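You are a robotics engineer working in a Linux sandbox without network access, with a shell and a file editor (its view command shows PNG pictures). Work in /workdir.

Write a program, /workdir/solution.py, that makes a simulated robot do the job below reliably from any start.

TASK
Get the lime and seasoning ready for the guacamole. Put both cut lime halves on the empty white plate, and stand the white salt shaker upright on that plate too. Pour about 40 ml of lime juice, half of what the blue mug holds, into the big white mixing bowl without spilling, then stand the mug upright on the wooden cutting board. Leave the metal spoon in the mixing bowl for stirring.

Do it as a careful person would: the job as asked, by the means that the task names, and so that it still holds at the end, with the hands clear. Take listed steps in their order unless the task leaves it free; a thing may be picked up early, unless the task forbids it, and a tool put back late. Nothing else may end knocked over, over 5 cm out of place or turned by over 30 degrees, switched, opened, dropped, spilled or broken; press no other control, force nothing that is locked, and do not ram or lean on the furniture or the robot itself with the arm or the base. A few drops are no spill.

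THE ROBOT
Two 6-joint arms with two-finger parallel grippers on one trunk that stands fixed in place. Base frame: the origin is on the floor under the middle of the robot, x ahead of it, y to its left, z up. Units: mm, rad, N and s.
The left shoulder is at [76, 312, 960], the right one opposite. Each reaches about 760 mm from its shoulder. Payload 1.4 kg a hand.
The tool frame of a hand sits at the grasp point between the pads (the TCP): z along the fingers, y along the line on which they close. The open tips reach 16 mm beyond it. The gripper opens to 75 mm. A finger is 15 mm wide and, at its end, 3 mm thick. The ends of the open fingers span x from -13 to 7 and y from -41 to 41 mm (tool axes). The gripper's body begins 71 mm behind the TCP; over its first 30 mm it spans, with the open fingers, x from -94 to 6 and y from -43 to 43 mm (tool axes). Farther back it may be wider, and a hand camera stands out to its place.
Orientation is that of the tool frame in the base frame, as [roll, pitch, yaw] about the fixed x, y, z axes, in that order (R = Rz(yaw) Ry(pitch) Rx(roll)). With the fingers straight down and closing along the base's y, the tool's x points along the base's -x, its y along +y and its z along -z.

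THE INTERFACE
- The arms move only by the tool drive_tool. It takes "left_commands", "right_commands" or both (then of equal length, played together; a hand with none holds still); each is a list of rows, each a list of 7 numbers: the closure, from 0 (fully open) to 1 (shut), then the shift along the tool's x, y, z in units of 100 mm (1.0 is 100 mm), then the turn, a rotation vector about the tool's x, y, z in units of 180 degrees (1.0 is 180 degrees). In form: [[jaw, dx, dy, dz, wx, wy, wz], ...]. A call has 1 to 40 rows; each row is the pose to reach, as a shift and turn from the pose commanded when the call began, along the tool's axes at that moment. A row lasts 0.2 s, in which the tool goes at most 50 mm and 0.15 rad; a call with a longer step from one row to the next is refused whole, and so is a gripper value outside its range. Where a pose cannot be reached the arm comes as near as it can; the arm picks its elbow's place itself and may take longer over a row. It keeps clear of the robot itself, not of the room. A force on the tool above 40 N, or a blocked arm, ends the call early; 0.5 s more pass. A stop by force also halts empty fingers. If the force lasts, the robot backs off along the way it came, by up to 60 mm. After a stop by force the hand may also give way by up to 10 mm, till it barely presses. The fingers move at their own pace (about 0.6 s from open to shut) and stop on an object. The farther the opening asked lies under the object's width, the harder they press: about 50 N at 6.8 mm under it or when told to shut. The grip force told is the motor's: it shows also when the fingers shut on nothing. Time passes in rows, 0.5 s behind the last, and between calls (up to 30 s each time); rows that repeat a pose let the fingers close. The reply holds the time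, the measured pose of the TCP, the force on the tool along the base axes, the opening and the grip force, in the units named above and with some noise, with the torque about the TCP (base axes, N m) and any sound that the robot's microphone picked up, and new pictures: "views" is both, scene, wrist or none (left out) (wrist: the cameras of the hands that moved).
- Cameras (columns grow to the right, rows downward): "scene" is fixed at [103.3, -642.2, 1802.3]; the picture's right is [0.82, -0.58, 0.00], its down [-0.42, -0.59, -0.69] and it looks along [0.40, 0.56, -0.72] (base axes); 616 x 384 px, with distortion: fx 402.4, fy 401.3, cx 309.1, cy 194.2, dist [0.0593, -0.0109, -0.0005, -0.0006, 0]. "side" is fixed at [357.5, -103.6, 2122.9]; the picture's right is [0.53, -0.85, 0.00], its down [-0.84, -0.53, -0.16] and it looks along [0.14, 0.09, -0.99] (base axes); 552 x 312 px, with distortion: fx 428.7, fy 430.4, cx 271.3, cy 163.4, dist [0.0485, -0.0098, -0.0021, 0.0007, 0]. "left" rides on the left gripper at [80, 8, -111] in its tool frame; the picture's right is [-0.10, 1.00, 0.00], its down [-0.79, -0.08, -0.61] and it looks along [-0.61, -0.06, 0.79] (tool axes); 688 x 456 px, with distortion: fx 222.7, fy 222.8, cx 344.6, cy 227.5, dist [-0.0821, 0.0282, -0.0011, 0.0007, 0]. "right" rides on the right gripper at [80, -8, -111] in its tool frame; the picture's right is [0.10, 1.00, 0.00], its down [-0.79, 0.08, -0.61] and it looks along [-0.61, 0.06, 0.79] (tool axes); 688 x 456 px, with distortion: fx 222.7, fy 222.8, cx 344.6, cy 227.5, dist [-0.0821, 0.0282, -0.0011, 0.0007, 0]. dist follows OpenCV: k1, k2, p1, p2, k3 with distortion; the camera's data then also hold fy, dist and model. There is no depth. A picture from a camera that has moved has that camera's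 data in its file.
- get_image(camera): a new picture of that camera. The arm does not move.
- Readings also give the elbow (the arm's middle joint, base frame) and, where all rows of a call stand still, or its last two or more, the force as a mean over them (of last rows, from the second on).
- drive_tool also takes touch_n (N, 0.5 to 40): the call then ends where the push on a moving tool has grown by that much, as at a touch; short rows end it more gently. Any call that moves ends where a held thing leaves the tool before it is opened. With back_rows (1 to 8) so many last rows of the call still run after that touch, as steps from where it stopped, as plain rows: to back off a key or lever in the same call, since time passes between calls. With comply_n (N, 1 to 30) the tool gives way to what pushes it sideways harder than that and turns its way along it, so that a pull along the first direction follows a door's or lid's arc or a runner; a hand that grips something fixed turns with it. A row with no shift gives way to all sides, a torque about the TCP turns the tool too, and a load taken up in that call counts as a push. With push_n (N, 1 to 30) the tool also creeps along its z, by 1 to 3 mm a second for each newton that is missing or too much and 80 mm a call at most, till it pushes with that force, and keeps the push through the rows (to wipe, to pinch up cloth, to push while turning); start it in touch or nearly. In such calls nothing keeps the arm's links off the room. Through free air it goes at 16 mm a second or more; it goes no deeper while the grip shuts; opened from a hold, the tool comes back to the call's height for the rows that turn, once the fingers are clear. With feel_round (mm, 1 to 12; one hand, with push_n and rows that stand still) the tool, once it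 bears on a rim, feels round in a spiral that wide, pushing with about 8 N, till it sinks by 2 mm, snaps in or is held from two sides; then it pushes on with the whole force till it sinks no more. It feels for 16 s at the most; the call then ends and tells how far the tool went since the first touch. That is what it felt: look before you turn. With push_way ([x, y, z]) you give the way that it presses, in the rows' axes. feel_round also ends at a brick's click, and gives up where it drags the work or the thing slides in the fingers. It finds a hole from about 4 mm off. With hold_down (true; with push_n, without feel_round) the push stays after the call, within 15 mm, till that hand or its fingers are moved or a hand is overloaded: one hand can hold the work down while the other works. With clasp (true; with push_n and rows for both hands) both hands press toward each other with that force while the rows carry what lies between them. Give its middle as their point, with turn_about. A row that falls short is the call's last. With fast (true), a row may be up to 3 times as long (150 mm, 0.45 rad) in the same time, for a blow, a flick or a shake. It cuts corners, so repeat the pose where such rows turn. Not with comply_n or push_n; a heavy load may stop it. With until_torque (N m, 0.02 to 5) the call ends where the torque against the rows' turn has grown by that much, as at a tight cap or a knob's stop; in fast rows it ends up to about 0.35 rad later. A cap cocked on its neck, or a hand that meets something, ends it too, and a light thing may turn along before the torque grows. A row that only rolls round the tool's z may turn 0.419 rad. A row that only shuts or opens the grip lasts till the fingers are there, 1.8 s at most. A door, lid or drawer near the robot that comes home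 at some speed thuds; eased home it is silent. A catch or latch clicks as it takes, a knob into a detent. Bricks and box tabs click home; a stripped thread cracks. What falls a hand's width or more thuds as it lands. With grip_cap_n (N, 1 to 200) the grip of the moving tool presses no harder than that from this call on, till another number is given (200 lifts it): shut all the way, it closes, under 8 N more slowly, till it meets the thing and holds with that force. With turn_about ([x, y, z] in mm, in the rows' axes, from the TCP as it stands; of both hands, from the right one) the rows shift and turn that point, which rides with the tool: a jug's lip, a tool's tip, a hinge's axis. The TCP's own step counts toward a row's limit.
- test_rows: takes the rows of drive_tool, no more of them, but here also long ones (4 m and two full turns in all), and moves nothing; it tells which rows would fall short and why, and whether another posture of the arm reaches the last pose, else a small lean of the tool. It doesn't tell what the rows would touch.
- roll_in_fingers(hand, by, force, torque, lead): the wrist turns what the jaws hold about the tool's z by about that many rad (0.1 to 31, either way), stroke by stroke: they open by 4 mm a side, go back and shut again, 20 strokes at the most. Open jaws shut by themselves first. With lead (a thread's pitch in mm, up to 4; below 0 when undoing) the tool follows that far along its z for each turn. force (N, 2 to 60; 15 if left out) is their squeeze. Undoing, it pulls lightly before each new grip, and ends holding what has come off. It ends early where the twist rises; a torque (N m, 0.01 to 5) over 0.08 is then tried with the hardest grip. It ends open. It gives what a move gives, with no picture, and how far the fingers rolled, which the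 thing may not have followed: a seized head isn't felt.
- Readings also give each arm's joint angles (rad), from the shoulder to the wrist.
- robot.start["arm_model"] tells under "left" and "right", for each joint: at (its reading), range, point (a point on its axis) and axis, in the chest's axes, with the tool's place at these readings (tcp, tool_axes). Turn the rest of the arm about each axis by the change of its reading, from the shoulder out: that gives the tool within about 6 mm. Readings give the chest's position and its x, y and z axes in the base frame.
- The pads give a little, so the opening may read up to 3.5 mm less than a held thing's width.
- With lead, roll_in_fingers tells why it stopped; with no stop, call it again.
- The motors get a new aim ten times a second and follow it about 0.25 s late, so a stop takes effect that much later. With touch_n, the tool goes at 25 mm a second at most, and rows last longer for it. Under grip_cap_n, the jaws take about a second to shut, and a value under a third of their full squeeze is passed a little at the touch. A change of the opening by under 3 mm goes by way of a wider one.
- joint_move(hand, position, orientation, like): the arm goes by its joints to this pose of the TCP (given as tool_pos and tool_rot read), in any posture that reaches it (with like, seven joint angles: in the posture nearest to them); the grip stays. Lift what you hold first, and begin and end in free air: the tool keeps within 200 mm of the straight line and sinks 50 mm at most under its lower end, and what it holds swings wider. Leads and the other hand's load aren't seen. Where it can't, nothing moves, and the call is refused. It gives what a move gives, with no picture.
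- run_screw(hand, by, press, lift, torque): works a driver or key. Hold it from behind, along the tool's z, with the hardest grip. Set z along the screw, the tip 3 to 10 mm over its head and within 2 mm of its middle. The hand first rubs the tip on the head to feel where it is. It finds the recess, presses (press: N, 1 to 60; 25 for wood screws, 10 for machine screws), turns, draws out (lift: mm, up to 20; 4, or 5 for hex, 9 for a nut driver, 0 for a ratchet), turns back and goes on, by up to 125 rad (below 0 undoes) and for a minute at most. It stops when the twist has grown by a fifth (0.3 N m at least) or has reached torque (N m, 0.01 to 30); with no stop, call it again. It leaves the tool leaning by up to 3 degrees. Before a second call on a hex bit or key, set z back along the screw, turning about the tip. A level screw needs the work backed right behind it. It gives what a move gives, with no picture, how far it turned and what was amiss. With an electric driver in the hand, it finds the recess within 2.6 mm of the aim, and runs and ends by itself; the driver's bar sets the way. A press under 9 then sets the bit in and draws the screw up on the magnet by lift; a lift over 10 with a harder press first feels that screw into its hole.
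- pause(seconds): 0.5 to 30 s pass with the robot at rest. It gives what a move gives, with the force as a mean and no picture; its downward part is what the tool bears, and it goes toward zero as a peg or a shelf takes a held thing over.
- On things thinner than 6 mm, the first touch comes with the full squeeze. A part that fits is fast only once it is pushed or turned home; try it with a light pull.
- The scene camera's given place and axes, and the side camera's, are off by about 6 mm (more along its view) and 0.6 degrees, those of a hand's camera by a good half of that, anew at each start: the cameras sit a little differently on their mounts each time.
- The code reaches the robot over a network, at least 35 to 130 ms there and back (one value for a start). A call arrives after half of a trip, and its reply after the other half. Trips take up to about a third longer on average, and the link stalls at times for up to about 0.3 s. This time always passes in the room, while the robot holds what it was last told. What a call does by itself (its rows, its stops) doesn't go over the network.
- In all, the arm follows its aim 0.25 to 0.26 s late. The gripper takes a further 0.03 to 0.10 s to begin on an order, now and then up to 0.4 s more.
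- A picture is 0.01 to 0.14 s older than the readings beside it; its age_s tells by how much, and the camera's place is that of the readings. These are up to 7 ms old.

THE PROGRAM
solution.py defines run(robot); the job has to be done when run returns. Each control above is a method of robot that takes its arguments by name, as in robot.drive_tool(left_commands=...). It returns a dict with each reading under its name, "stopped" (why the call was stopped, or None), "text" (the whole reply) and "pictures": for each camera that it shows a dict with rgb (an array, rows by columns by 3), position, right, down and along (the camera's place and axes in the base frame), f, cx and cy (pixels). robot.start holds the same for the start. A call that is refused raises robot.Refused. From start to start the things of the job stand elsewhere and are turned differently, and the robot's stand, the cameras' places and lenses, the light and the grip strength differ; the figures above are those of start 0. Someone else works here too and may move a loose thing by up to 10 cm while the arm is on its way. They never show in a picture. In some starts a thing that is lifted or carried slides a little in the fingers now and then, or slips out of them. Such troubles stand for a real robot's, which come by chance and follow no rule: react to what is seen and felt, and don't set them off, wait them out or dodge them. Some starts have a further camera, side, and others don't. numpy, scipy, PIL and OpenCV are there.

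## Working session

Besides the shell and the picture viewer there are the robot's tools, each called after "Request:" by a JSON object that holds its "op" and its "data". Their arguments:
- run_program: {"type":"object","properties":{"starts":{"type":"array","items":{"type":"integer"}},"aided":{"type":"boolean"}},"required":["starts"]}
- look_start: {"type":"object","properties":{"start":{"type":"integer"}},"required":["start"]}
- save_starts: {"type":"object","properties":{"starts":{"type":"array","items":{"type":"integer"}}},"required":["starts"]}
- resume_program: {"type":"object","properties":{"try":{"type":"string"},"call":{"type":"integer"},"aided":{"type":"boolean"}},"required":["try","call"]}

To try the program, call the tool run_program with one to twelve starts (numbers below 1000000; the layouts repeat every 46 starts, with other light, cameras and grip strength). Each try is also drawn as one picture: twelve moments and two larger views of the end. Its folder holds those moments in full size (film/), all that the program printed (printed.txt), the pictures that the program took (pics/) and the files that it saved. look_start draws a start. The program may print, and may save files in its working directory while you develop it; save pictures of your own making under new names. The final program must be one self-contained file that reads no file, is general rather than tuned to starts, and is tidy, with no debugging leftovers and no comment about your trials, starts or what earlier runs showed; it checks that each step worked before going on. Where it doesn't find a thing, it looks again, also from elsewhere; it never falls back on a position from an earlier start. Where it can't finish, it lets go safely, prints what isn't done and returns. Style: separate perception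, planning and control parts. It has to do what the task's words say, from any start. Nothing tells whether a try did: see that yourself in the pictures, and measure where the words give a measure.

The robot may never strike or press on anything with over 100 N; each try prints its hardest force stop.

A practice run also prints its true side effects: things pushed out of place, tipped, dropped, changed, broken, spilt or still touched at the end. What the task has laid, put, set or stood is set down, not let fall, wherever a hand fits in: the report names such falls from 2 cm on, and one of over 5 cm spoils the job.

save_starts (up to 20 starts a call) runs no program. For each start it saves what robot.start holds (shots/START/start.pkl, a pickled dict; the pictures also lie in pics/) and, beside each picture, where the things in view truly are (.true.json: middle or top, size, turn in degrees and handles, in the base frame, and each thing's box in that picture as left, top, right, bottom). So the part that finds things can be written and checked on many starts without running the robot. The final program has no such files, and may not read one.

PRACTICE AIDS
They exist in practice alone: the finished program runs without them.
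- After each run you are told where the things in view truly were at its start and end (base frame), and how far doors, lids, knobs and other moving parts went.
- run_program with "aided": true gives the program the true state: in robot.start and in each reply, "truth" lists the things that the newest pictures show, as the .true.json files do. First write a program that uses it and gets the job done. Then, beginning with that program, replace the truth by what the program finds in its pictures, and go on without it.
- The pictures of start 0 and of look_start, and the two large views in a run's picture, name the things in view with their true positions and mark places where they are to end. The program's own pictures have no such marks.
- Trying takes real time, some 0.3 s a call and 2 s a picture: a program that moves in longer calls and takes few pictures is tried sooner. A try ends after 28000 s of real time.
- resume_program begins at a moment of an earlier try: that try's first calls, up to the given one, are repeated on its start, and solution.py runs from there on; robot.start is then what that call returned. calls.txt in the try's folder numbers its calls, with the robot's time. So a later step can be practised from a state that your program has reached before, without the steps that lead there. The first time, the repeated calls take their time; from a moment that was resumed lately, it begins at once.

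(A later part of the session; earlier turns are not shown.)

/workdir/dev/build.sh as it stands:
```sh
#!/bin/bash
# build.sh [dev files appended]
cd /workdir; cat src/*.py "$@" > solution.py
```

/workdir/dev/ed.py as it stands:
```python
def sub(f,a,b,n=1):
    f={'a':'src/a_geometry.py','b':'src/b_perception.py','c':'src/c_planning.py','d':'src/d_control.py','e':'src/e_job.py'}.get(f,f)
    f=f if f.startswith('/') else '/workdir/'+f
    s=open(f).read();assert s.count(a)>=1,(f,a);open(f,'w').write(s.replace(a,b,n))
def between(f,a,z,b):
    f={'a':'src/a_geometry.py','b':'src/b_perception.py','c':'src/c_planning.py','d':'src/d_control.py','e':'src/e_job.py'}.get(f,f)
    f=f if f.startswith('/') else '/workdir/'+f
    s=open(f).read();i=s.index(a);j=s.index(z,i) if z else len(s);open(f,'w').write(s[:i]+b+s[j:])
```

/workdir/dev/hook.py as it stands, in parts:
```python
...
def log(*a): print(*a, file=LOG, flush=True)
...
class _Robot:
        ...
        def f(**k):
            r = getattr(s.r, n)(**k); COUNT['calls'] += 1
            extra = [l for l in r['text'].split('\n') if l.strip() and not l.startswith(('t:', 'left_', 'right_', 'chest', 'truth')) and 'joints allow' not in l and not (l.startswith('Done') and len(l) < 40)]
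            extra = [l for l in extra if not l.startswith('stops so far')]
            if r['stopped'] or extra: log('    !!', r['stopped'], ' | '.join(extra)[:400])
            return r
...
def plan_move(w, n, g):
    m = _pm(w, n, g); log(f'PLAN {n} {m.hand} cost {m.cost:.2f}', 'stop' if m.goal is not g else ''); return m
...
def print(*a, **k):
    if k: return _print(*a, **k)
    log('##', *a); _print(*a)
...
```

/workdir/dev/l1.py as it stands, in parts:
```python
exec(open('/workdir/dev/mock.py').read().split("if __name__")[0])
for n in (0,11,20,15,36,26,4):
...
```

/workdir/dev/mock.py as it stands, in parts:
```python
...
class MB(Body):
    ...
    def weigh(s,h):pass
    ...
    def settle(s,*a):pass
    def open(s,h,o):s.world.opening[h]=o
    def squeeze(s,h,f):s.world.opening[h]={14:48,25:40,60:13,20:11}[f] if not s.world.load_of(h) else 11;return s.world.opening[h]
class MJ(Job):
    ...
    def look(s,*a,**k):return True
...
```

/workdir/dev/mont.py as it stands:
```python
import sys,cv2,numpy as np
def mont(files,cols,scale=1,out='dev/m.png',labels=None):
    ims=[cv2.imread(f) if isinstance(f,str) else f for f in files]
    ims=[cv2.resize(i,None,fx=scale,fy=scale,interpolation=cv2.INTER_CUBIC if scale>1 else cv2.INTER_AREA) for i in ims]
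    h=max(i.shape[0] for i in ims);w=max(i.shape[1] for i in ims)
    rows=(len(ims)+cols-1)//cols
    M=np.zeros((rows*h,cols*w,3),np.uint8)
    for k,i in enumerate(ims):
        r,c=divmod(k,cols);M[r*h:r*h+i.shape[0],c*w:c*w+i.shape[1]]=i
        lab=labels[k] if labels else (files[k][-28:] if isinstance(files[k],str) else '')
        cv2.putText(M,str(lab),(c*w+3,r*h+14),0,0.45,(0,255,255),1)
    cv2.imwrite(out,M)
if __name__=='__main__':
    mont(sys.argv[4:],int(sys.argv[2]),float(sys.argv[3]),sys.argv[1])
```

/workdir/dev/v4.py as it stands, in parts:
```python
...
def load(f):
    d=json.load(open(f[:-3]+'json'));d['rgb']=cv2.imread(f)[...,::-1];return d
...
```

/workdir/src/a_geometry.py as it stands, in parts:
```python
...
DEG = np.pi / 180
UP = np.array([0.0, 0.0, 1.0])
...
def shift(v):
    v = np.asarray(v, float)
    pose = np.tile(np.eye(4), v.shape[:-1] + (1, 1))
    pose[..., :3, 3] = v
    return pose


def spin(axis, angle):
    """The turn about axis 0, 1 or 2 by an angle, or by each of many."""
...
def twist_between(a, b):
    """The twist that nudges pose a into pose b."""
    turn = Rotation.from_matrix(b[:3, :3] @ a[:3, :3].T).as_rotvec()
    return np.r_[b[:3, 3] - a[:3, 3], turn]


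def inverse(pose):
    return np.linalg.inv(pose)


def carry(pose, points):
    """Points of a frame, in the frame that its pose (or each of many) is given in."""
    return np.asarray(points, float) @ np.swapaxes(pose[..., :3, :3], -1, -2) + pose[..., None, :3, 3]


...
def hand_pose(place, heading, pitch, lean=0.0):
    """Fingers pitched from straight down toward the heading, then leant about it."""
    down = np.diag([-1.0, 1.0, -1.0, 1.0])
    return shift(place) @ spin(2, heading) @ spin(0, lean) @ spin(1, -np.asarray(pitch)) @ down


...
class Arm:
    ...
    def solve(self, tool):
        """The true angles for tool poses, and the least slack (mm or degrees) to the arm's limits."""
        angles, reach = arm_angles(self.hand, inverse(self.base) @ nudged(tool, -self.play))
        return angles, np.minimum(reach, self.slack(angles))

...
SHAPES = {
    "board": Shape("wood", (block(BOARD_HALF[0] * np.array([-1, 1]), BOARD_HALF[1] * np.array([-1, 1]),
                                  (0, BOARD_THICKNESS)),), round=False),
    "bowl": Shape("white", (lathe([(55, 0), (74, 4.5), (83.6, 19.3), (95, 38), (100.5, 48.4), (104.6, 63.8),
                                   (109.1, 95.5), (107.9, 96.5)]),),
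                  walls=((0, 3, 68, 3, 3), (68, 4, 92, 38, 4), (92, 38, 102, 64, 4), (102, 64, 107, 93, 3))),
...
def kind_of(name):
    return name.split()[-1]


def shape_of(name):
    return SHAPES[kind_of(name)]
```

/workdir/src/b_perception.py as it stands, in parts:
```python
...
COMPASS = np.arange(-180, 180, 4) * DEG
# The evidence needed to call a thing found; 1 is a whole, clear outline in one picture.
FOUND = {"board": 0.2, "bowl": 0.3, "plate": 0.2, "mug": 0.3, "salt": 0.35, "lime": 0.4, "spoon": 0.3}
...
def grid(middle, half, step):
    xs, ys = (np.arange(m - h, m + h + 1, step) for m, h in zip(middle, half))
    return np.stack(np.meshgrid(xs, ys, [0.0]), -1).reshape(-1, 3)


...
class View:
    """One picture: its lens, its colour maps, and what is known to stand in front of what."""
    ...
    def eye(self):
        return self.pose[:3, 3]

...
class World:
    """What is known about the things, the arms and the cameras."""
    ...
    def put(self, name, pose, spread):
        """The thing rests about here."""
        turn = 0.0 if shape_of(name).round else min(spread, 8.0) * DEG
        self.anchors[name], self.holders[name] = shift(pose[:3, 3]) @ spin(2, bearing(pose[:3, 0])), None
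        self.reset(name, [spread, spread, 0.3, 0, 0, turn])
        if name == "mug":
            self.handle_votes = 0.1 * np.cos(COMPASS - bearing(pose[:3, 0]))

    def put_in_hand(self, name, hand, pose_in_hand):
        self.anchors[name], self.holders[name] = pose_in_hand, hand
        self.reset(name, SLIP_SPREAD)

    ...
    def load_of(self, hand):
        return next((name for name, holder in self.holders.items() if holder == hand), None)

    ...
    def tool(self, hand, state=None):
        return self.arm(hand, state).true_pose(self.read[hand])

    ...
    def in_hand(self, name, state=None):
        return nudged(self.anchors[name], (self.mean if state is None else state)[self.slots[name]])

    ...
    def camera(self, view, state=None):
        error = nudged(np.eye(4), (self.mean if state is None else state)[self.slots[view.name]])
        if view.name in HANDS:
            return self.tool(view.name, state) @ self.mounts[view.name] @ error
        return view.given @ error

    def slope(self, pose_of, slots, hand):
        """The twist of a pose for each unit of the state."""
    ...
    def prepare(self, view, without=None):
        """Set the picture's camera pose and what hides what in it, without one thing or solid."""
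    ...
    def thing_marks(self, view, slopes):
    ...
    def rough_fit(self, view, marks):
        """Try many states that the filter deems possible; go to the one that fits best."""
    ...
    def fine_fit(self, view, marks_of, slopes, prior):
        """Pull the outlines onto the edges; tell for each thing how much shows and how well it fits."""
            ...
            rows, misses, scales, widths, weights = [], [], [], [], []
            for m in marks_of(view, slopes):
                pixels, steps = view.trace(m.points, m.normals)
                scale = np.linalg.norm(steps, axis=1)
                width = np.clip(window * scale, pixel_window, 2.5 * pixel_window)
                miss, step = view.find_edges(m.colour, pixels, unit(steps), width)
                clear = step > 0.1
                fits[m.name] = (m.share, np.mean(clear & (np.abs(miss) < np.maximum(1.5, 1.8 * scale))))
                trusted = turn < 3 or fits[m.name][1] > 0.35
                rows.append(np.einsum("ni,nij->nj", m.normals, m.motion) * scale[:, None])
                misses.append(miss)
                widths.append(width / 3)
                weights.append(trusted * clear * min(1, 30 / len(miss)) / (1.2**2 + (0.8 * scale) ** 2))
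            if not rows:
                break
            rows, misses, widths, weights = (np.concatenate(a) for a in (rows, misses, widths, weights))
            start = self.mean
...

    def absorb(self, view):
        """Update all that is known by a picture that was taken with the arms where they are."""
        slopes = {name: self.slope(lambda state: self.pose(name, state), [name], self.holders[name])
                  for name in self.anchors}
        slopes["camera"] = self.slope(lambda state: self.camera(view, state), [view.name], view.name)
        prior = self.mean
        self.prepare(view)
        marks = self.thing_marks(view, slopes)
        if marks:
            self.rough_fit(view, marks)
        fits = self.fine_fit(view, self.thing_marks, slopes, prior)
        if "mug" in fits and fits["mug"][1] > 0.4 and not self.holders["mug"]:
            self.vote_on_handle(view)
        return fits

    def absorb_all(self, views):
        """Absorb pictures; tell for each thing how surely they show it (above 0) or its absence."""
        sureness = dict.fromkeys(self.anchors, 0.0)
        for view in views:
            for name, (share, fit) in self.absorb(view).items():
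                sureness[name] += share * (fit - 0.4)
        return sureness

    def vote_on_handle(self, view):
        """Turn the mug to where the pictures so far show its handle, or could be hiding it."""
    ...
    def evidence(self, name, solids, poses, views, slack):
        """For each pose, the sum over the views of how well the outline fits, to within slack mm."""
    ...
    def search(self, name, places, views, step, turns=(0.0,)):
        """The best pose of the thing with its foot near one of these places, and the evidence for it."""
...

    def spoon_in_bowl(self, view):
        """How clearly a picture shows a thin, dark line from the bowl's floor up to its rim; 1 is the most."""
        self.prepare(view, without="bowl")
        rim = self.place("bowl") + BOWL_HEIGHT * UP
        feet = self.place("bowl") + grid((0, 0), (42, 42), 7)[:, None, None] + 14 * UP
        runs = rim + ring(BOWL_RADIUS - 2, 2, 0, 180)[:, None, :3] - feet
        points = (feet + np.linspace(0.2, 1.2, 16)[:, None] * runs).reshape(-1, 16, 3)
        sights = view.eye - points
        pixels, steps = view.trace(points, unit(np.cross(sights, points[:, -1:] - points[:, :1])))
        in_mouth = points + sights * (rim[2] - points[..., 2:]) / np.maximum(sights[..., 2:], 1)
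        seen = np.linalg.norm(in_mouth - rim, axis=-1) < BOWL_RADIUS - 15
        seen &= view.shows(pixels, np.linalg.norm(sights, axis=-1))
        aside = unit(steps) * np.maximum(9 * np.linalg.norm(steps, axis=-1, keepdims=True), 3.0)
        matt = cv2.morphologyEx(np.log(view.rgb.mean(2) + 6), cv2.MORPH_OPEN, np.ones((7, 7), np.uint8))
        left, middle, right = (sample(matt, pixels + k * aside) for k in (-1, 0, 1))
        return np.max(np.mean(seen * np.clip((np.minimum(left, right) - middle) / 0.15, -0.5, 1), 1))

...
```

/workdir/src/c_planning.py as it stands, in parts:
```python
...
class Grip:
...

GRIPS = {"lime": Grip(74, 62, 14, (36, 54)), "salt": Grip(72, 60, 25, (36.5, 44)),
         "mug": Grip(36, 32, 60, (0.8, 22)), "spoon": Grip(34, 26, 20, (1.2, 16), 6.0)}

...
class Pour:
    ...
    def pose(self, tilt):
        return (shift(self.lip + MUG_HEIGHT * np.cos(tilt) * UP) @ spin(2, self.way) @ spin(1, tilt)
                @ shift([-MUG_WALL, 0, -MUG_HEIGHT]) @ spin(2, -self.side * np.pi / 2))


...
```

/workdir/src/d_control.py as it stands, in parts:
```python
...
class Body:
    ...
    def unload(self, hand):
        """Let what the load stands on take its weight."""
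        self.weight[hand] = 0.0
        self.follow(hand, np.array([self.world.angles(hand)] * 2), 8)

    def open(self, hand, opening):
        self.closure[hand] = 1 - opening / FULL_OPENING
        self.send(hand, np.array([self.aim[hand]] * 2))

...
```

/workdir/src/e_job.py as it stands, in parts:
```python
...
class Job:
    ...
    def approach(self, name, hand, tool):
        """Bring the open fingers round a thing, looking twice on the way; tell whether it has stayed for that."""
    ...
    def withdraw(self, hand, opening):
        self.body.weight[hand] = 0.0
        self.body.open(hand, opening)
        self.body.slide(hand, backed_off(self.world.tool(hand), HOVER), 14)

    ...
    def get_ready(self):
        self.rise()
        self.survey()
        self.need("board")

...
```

```bash
cd /workdir/dev; export OMP_NUM_THREADS=1 OPENBLAS_NUM_THREADS=1; python - <<'E'
from ed import *
sub('b','''        """Update all that is known by a picture that was taken with the arms where they are."""
''','''        """Update all that is known by a picture that was taken with the arms where they are."""
        if self.load_of(view.name):
            self.look_between_fingers(view)
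''')
sub('b','''    def spoon_in_bowl(self, view):''','''    def look_between_fingers(self, view):
        """Search a hand's picture for how its load has swung and slid in the fingers."""
        name = self.load_of(view.name)
        self.prepare(view, without=name)
        held = best = self.in_hand(name)
        for slide, swing, slack in ((4.0, 6 * DEG, 3.0), (1.0, 1.5 * DEG, 1.5)):
            slides, swings = grid((0, 0), (5 * slide, 5 * slide), slide)[:, [0, 2, 1]], swing * np.arange(-9, 10)
            holds = np.vstack([[held], (shift(slides)[:, None] @ spin(1, swings)).reshape(-1, 4, 4) @ best])
            merit = self.evidence(name, shape_of(name).solids, self.tool(view.name) @ holds, [view], slack)
            merit -= np.linalg.norm(holds[:, :3] - held[:3], axis=1) @ [0.05, 0, 0.05, 0.002]
            best = holds[merit.argmax()]
        if merit.max() > merit[0] + 0.08:
            self.put_in_hand(name, view.name, best)

    def spoon_in_bowl(self, view):''')
E
cat > r1.py <<'E'
exec(open('/workdir/dev/lib.py').read())
import re
for run in sys.argv[1:]:
    L=open(f'runs/{run}/log.txt').read().split('\n'); o=[]; seen=set(); T=0
    for l in L:
        m=re.match(r'  see (\d+) (left|right)',l)
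        if not m or m[1] in seen: continue
        seen.add(m[1])
        D,name,raw=pickle.load(open(f'runs/{run}/w{int(m[1]):03d}.pkl','rb'));w=World();w.__dict__=D;v=View(name,raw)
        n=w.load_of(name)
        if not n: continue
        h0=w.in_hand(n); a0=w.anchors[n]; f=w.absorb(v); t=twist_between(h0,w.in_hand(n)); old=re.search(n[:3]+r':([\d.]+)/([\d.]+)',l)
        c=shape_of(n).centre; d=carry(w.in_hand(n),[c])[0]-carry(h0,[c])[0]
        if w.anchors[n] is not a0 or f.get(n,(0,1))[1]<0.6: o.append(f"{m[1]}{kind_of(n)[:2]}{'*' if w.anchors[n] is not a0 else ''} {old[2] if old else '-'}>{f.get(n,(0,0))[0]:.2f}/{f.get(n,(0,0))[1]:.2f} d{d[0]:.0f},{d[2]:.0f} r{t[4]/DEG:.0f}")
    print(run[-3:],' | '.join(o[:14]),flush=True)
E
cd ..; (python dev/r1.py 019_start36 018_start199 018_start217 018_start184 > dev/u1a.txt 2>&1 & python dev/r1.py 018_start220 018_start195 018_start204 > dev/u1b.txt 2>&1; wait); cat dev/u1a.txt dev/u1b.txt | cut -c1-620
```

```text
t36 19mu* 0.09>0.53/0.98 d64,27 r39 | 23mu* 0.18>0.54/1.00 d67,28 r40 | 30mu* 0.16>0.55/0.98 d66,29 r39 | 34mu* 0.10>0.55/0.86 d67,24 r53 | 41mu* 0.09>0.55/1.00 d66,30 r39 | 47mu* 0.09>0.55/0.95 d66,30 r39 | 52mu* 0.07>0.53/1.00 d67,29 r40 | 59mu* 0.18>0.53/0.95 d67,26 r41 | 63mu* 0.13>0.54/1.00 d67,29 r40
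199 20li* 0.92>0.73/0.81 d-6,14 r3 | 24li* 0.80>0.84/0.82 d-10,22 r2 | 73sa* 0.62>0.75/0.45 d-0,9 r14 | 79sa* 0.72>0.71/0.73 d-0,-1 r3 | 94sa* 0.83>0.63/0.85 d-1,6 r8 | 96sa* 0.98>0.54/0.87 d3,3 r7 | 99sa* 0.98>0.46/1.00 d1,1 r-1
217 19li* 1.00>0.69/0.72 d-7,16 r8 | 21li* 1.00>0.81/0.60 d-7,16 r10 | 25li* 0.96>0.77/1.00 d-6,15 r2 | 43li* 0.98>0.84/0.87 d-8,19 r9 | 45li* 0.92>0.85/0.81 d-7,20 r11 | 48li* 0.77>0.86/0.86 d-9,23 r7 | 63sa* 0.86>0.85/0.85 d-1,4 r2 | 84sa* 0.73>0.54/0.90 d0,7 r6 | 86sa* 0.51>0.55/0.65 d6,2 r-17 | 89sa* 0.73>0.54/0.83 d-11,5 r33 | 107mu* 0.95>0.61/0.92 d0,2 r-6 | 175sp* 0.95>0.73/0.97 d-0,-1 r-1 | 177sp* 0.95>0.70/0.95 d-0,1 r-0
184 17li* 0.91>0.68/0.67 d-4,7 r11 | 19li* 0.87>0.76/0.71 d-7,16 r1 | 22li* 0.79>0.79/1.00 d-9,19 r8 | 39li* 0.96>0.79/0.94 d-8,15 r7 | 41li* 0.98>0.81/0.96 d-7,15 r5 | 44li* 0.96>0.78/0.96 d-7,14 r7 | 48li* 0.93>0.44/1.00 d-3,12 r7 | 65sa* 0.87>0.81/0.98 d-1,3 r6 | 68sa* 0.96>0.80/0.98 d1,0 r-1 | 71sa* 1.00>0.61/1.00 d-6,2 r12 | 86mu* 0.99>0.58/0.73 d7,-2 r-10 | 142mu* 0.75>0.46/0.40 d6,-7 r2
220 22li* 0.94>0.74/0.94 d-4,9 r28 | 41li* 1.00>0.71/0.96 d-4,9 r-3 | 43li* 1.00>0.76/0.94 d-7,15 r27 | 46li* 0.87>0.81/0.62 d-9,19 r15 | 64li* 1.00>0.73/0.98 d-6,13 r21 | 66li* 0.98>0.89/0.78 d-10,22 r6 | 89sa* 0.78>0.69/0.92 d-2,3 r6 | 92sa* 0.96>0.73/0.94 d0,6 r10 | 96sa* 0.95>0.49/0.68 d-0,14 r2 | 127mu* 1.00>0.33/1.00 d-1,5 r2 | 155sp* 0.78>0.32/0.96 d2,2 r-1
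195 20li* 0.91>0.67/1.00 d-7,14 r6 | 22li* 0.87>0.73/0.93 d-7,13 r5 | 26li* 0.87>0.79/0.98 d-8,17 r6 | 43li* 0.71>0.77/0.98 d-6,12 r6 | 45li* 0.73>0.82/0.82 d-7,17 r7 | 48li* 0.51>0.77/0.86 d-6,11 r-0 | 52li 0.37>0.51/0.37 d-1,1 r-3 | 90sa* 0.89>0.88/0.92 d-2,-1 r14 | 92sa* 0.97>0.73/0.98 d-1,2 r-4 | 96sa* 0.89>0.70/0.95 d-2,3 r1 | 118sa* 0.95>0.47/0.95 d-4,2 r6 | 225sp* 0.53>0.26/1.00 d-4,13 r2 | 230sp* 0.43>0.21/0.69 d-10,16 r1 | 234sp* 0.57>0.13/1.00 d-2,1 r1
204 19li* 0.79>0.62/0.93 d-6,16 r5 | 21li* 1.00>0.84/0.87 d-9,19 r5 | 25li* 0.80>0.80/1.00 d-6,15 r5 | 41li* 0.65>0.73/0.96 d-4,9 r2 | 43li* 0.81>0.81/0.88 d-9,17 r-3 | 46li* 0.40>0.81/0.77 d-6,15 r0 | 50li* 1.00>0.80/0.92 d-6,10 r-1 | 53li* 0.83>0.78/0.96 d-4,10 r-2 | 57li* 0.97>0.59/0.92 d-7,13 r-5 | 74sa* 0.83>0.80/0.94 d1,4 r-1 | 77sa* 0.87>0.93/0.67 d2,11 r8 | 81sa* 0.81>0.59/0.80 d-6,4 r10 | 174sp* 0.12>0.14/0.92 d-1,3 r5 | 176sp* 0.53>0.54/0.27 d20,13 r6
```

```bash
cd /workdir/dev; export OMP_NUM_THREADS=1 OPENBLAS_NUM_THREADS=1; python - <<'E'
from ed import *
between('b','    def absorb(self, view):','    def absorb_all','''    def fit(self, view):
        slopes = {name: self.slope(lambda state: self.pose(name, state), [name], self.holders[name])
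                  for name in self.anchors}
        slopes["camera"] = self.slope(lambda state: self.camera(view, state), [view.name], view.name)
        prior = self.mean
        self.prepare(view)
        marks = self.thing_marks(view, slopes)
        if marks:
            self.rough_fit(view, marks)
        return self.fine_fit(view, self.thing_marks, slopes, prior)

    def absorb(self, view):
        """Update all that is known by a picture that was taken with the arms where they are."""
        fits, load = self.fit(view), self.load_of(view.name)
        if load in fits and fits[load][1] < 0.6:
            before = self.mean.copy(), self.cov.copy(), self.anchors[load]
            self.put_in_hand(load, view.name, self.search_between_fingers(view))
            share, fit = self.fit(view).get(load, (0.0, 0.0))
            if share < 0.2 or fit < max(0.75, fits[load][1] + 0.35):
                self.mean, self.cov, self.anchors[load] = before
            else:
                fits[load] = share, fit
        if "mug" in fits and fits["mug"][1] > 0.4 and not self.holders["mug"]:
            self.vote_on_handle(view)
        return fits

''')
between('b','    def look_between_fingers','    def spoon_in_bowl','''    def search_between_fingers(self, view):
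        """The hold that best fits a hand's picture, if its load has swung and slid in the fingers."""
        name = self.load_of(view.name)
        self.prepare(view, without=name)
        slides = grid((0, 0), (15, 15), 3)[:, [0, 2, 1]]
        moves = (shift(slides)[:, None] @ spin(1, np.arange(-60, 61, 3) * DEG)).reshape(-1, 4, 4)
        holds = moves @ self.in_hand(name)
        merit = self.evidence(name, shape_of(name).solids, self.tool(view.name) @ holds, [view], 2.0)
        return holds[np.argmax(merit - np.linalg.norm(moves[:, :3, 3], axis=1) / 50 + moves[:, 0, 0] / 5)]

''')
E
cd ..; (python dev/r1.py 019_start36 018_start199 018_start217 018_start184 014_start145 > dev/u1a.txt 2>&1 & python dev/r1.py 018_start220 018_start195 018_start204 014_start164 > dev/u1b.txt 2>&1; wait); cat dev/u1a.txt dev/u1b.txt | cut -c1-520
```

```text
t36 19mu 0.09>0.34/0.09 d0,0 r0 | 23mu 0.18>0.34/0.18 d0,0 r0 | 30mu 0.16>0.34/0.16 d0,0 r0 | 34mu 0.10>0.34/0.10 d0,0 r0 | 41mu 0.09>0.34/0.09 d0,0 r0 | 47mu 0.09>0.34/0.09 d0,0 r0 | 52mu 0.07>0.34/0.07 d0,0 r0 | 59mu 0.18>0.34/0.18 d0,0 r0 | 63mu 0.13>0.34/0.13 d0,0 r0
199 
217 86sa 0.51>0.53/0.51 d-0,2 r2
184 
145 
220 
195 48li 0.51>0.71/0.51 d-1,1 r4 | 52li 0.37>0.51/0.37 d-1,1 r-3
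204 46li 0.40>0.66/0.40 d-0,2 r3
164 
```

```bash
cd /workdir; export OMP_NUM_THREADS=1 OPENBLAS_NUM_THREADS=1; cat > dev/r2.py <<'E'
exec(open('/workdir/dev/lib.py').read())
D,name,raw=pickle.load(open(f'runs/019_start36/w019.pkl','rb'));w=World();w.__dict__=D;v=View(name,raw)
h0=w.in_hand('mug'); w.prepare(v,without='mug')
slides = grid((0, 0), (45, 45), 3)[:, [0, 2, 1]]
moves = (shift(slides)[:, None] @ spin(1, np.arange(-60, 61, 3) * DEG)).reshape(-1, 4, 4)
t0=time.time();m=w.evidence('mug',SHAPES['mug'].solids,w.tool(name)@moves@h0,[v],2.0);print(time.time()-t0)
for k in np.argsort(-m)[:4]: print(moves[k,:3,3],np.arctan2(moves[k,0,2],moves[k,0,0])/DEG,m[k])
w.put_in_hand('mug',name,moves[m.argmax()]@h0);print(w.fit(v)['mug']);M=w.in_hand('mug')@inverse(h0);print(M[:3,3],np.arctan2(M[0,2],M[0,0])/DEG)
A=M[np.ix_([0,2],[0,2])];print('fixed',np.linalg.solve(np.eye(2)-A,M[[0,2],3]), 'TCP in mug',inverse(w.in_hand('mug'))[:3,3])
E
python dev/r2.py
```

```text
2.1669411659240723
[21.  0. 18.] 42.0 0.3944838814749371
[30.  0. 21.] 33.0 0.38118442735505187
[27.  0. 21.] 36.0 0.3692333656380107
[24.  0. 15.] 39.0 0.36397370120296724
(0.5410628019297533, np.float64(0.9821428571428571))
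[26.   1.3 14.7] 38.31822838435179
fixed [ 34.2 -30. ] TCP in mug [70.9  0.8 82.4]
```

```bash
cd /workdir/dev; export OMP_NUM_THREADS=1 OPENBLAS_NUM_THREADS=1; python - <<'E'
from ed import *
sub('b','if load in fits and fits[load][1] < 0.6:','if load in fits and fits[load][1] < TRUSTED_FIT:')
sub('b','if share < 0.2 or fit < max(0.75, fits[load][1] + 0.35):','if share < 0.2 or fit < 2 * TRUSTED_FIT:')
sub('b','fits[m.name][1] > 0.35','fits[m.name][1] > TRUSTED_FIT')
sub('b','# The evidence needed','TRUSTED_FIT = 0.35  # the share of an outline\'s points that have to lie on edges\n# The evidence needed')
between('b','        slides = grid((0, 0), (15, 15), 3)','    def spoon_in_bowl','''        slides = grid((0, 0), (32, 32), 4)[:, [0, 2, 1]]
        moves = (shift(slides)[:, None] @ spin(1, np.arange(-60, 61, 4) * DEG)).reshape(-1, 4, 4)
        holds = moves @ self.in_hand(name)
        merit = self.evidence(name, shape_of(name).solids, self.tool(view.name) @ holds, [view], 2.5)
        return holds[np.argmax(merit - np.linalg.norm(moves[:, :3, 3], axis=1) / 400 + moves[:, 0, 0] / 5)]

''')
sub('c','''GRIPS = {"lime": Grip(74, 62, 14, (36, 54)), "salt": Grip(72, 60, 25, (36.5, 44)),
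         "mug": Grip(36, 32, 60, (0.8, 22)), "spoon": Grip(34, 26, 20, (1.2, 16), 6.0)}''','''GRIPS = {"lime": Grip(74, 62, 14, (36, 54)), "salt": Grip(72, 60, 40, (36.5, 44)),
         "mug": Grip(42, 38, 60, (0.8, 26)), "spoon": Grip(34, 26, 30, (1.2, 16), 6.0)}''')
sub('dev/mock.py','{14:48,25:40,60:13,20:11}','{14:48,40:40,60:13,30:11}')
E
cd ..; python dev/r1.py 019_start36 | cut -c1-420
cat > dev/x7.py <<'E'

def _exp(robot):
    j = Job(robot); w, b = j.world, j.body
    j.get_ready(); hand = plan_move(w, 'mug', over_bowl).hand
    def corner(pitch, x, z): return hand_pose([x, 0, z], np.pi, pitch * DEG) @ shift([4, 0, -16])
    V = [('B40', corner(40, 39.5, 42)), ('B45', corner(45, 39.5, 44)), ('B50', corner(50, 39.5, 46)), ('B55', corner(55, 39.5, 50)), ('E45', corner(45, 39.5, 54))]
    for tag, hold in V:
        j.look(*b.cameras, at=['mug'])
        if not j.approach('mug', hand, w.pose('mug') @ hold): log('X moved'); continue
        width = b.squeeze(hand, 60); tool = w.tool(hand); pose = w.pose('mug'); h0 = inverse(tool) @ pose
        w.put_in_hand('mug', hand, h0); b.weight[hand] = 3.5
        b.slide(hand, shift(30 * UP) @ tool, 10); b.weigh(hand); out = []
        def note(k):
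            j.look(hand); j.look(hand, *b.cameras); M = inverse(h0) @ w.in_hand('mug'); t = twist_between(np.eye(4), M)
            out.append(f"{k} w{w.opening[hand]} {carry(M, [[2, 0, 40]])[0] - [2, 0, 40]} {t[3:] / DEG}")
        note('lift'); b.squeeze(hand, 22); note('weak')
        b.slide(hand, shift(90 * UP) @ tool, 14); t0 = w.tool(hand)
        mug = w.pose('mug'); mid = mug @ shift([0, 0, 50]); side = 1 if hand == 'right' else -1
        b.slide(hand, mid @ spin(0, side * 55 * DEG) @ inverse(mid) @ t0, 14); note('roll')
        b.slide(hand, t0, 14); note('back')
        log('X', tag, ' | '.join(out))
        tool = pose @ inverse(w.in_hand('mug'))
        j.slide(hand, shift(20 * UP) @ tool, 10, 3.0); b.slide(hand, shift(-1 * UP) @ tool, 6, keep_bias=True); b.settle(hand, tool, 3.0); b.unload(hand)
        w.put('mug', pose, 6.0); j.withdraw(hand, 40)
_run = _exp
E
dev/build.sh dev/hook.py dev/x7.py; python -c "import solution"; rm -f log.txt joints.pkl
```

```text
t36 19mu* 0.09>0.54/0.98 d65,26 r40 | 23mu* 0.18>0.55/1.00 d67,29 r38 | 30mu* 0.16>0.55/0.98 d66,30 r39 | 34mu* 0.10>0.54/0.98 d66,30 r39 | 41mu* 0.09>0.55/0.98 d66,30 r39 | 47mu* 0.09>0.55/0.98 d66,30 r39 | 52mu* 0.07>0.54/1.00 d66,30 r39 | 59mu* 0.18>0.55/0.96 d66,29 r39 | 63mu* 0.13>0.54/0.98 d66,30 r39
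```

Request:
{"op": "run_program", "data": {"starts": [36], "aided": true}}

```text
start 36: the program ran to its end; ended at 299 s after 190 calls; force stops 0; side effects: none; picture: runs/021_start36/film.png
truly, at the start (base frame, mm): lime half middle [568.0, 166.0, 948.0], turned -180.0 degrees; side plate top [514.0, -100.0, 921.0], turned 90.0 degrees; lime half middle [504.0, 172.0, 948.0], turned -140.0 degrees; salt shaker middle [741.0, 163.0, 980.0], turned -99.0 degrees; mug middle [437.0, 405.0, 982.0], turned -161.0 degrees; mixing bowl middle [660.0, 340.0, 983.0], turned 180.0 degrees; cutting board top [574.0, 310.0, 935.0], turned 180.0 degrees; spoon middle [611.0, 520.0, 944.0], turned -4.0 degrees; dishwasher power button middle [362.0, 420.0, 825.0], slid to -0.0 (shut 0.0, open 2.0); dishwasher start button middle [362.0, 360.0, 825.0], slid to -0.0 (shut 0.0, open 2.0); side plate middle [514.0, -100.0, 925.0], turned 90.0 degrees; cutting board middle [574.0, 310.0, 925.0], turned -179.0 degrees; food tub middle [672.0, -455.0, 835.0], turned -170.0 degrees; red plate middle [670.0, -455.0, 771.0], turned -180.0 degrees; dish towel middle [352.0, -551.0, 555.0]
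truly, at the end (base frame, mm): lime half middle [568.0, 166.0, 948.0], turned 180.0 degrees; side plate top [514.0, -100.0, 921.0], turned 90.0 degrees; lime half middle [504.0, 172.0, 948.0], turned -140.0 degrees; salt shaker middle [741.0, 163.0, 980.0], turned -99.0 degrees; mug middle [452.0, 417.0, 982.0], turned -170.0 degrees; mixing bowl middle [660.0, 340.0, 983.0], turned 180.0 degrees; cutting board top [574.0, 310.0, 935.0], turned 180.0 degrees; spoon middle [611.0, 520.0, 944.0], turned -4.0 degrees; cutting board middle [574.0, 311.0, 925.0], turned -179.0 degrees; kettle switch middle [757.0, 538.0, 953.0], turned to 0.0 degrees (shut 0.0, open 14.0); fork middle [615.0, 705.0, 926.0], turned -3.0 degrees; side plate middle [514.0, -100.0, 925.0], turned 90.0 degrees
truly, parts that move: dishwasher power button slides from 0 (shut) to 2 (open) mm: -0 at the start, -0 to -0 on the way, -0 at the end; dishwasher start button slides from 0 (shut) to 2 (open) mm: -0 at the start, -0 to -0 on the way, -0 at the end; kettle switch turns from 0 (shut) to 14 (open) degrees: 0 at the start, 0 to 0 on the way, 0 at the end
```

```bash
cd /workdir/runs; grep -E '^X|!!' 021_start36/log.txt | sed 's/  */ /g' | cut -c1-260
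```

```text
X B40 lift w20.2 [1.1 1. 0.2] [-0.8 -3. 0.6] | weak w20.6 [1.9 0.8 0.4] [-0.7 -4.1 1. ] | roll w20.6 [0.8 0.4 0.1] [ 0.3 -3. 0.7] | back w20.6 [1.8 0.6 0.3] [-0. -3.9 1.9]
X B45 lift w12.2 [-2.4 -0.6 -0.4] [-0.2 -6.9 1. ] | weak w12.2 [ 3.4 -0.9 -8.5] [-1.3 -4.8 0.3] | roll w12.2 [ 3.8 2.5 -10.2] [-1.3 -8.9 0.1] | back w12.3 [ 2.4 2.5 -14.3] [ 0.2 -17.2 -0.8]
X B50 lift w12.1 [-3.7 0.9 0.7] [-0.2 -2.8 1. ] | weak w12.6 [-3.4 0.9 1.5] [-0.3 -3.6 1.4] | roll w12.7 [-3.1 3.5 1.2] [ 0.6 -2.8 2.1] | back w12.7 [-3. 3.6 0.8] [ 1.1 -3.9 2.4]
X B55 lift w12.8 [-0.6 1. 1.2] [-0.5 -1.9 0.8] | weak w12.9 [ 3.1 0.9 -3.4] [-1. -4.8 1.3] | roll w12.8 [ 3.8 1.1 -4.3] [-0.1 -7.8 1.9] | back w12.6 [ 4. 5.2 -4.7] [ 0.8 -8.7 2. ]
X E45 lift w12.8 [-4.9 -0.9 0.1] [ 0.3 -6.5 -0.5] | weak w13.1 [-4.6 -1. 0.1] [ 0.3 -7.5 -0.9] | roll w13.1 [-4.3 2.4 -1. ] [ 1.4 -7. -2. ] | back w13.1 [-3.7 2.6 -1.3] [ 2. -8.5 -1.8]
```

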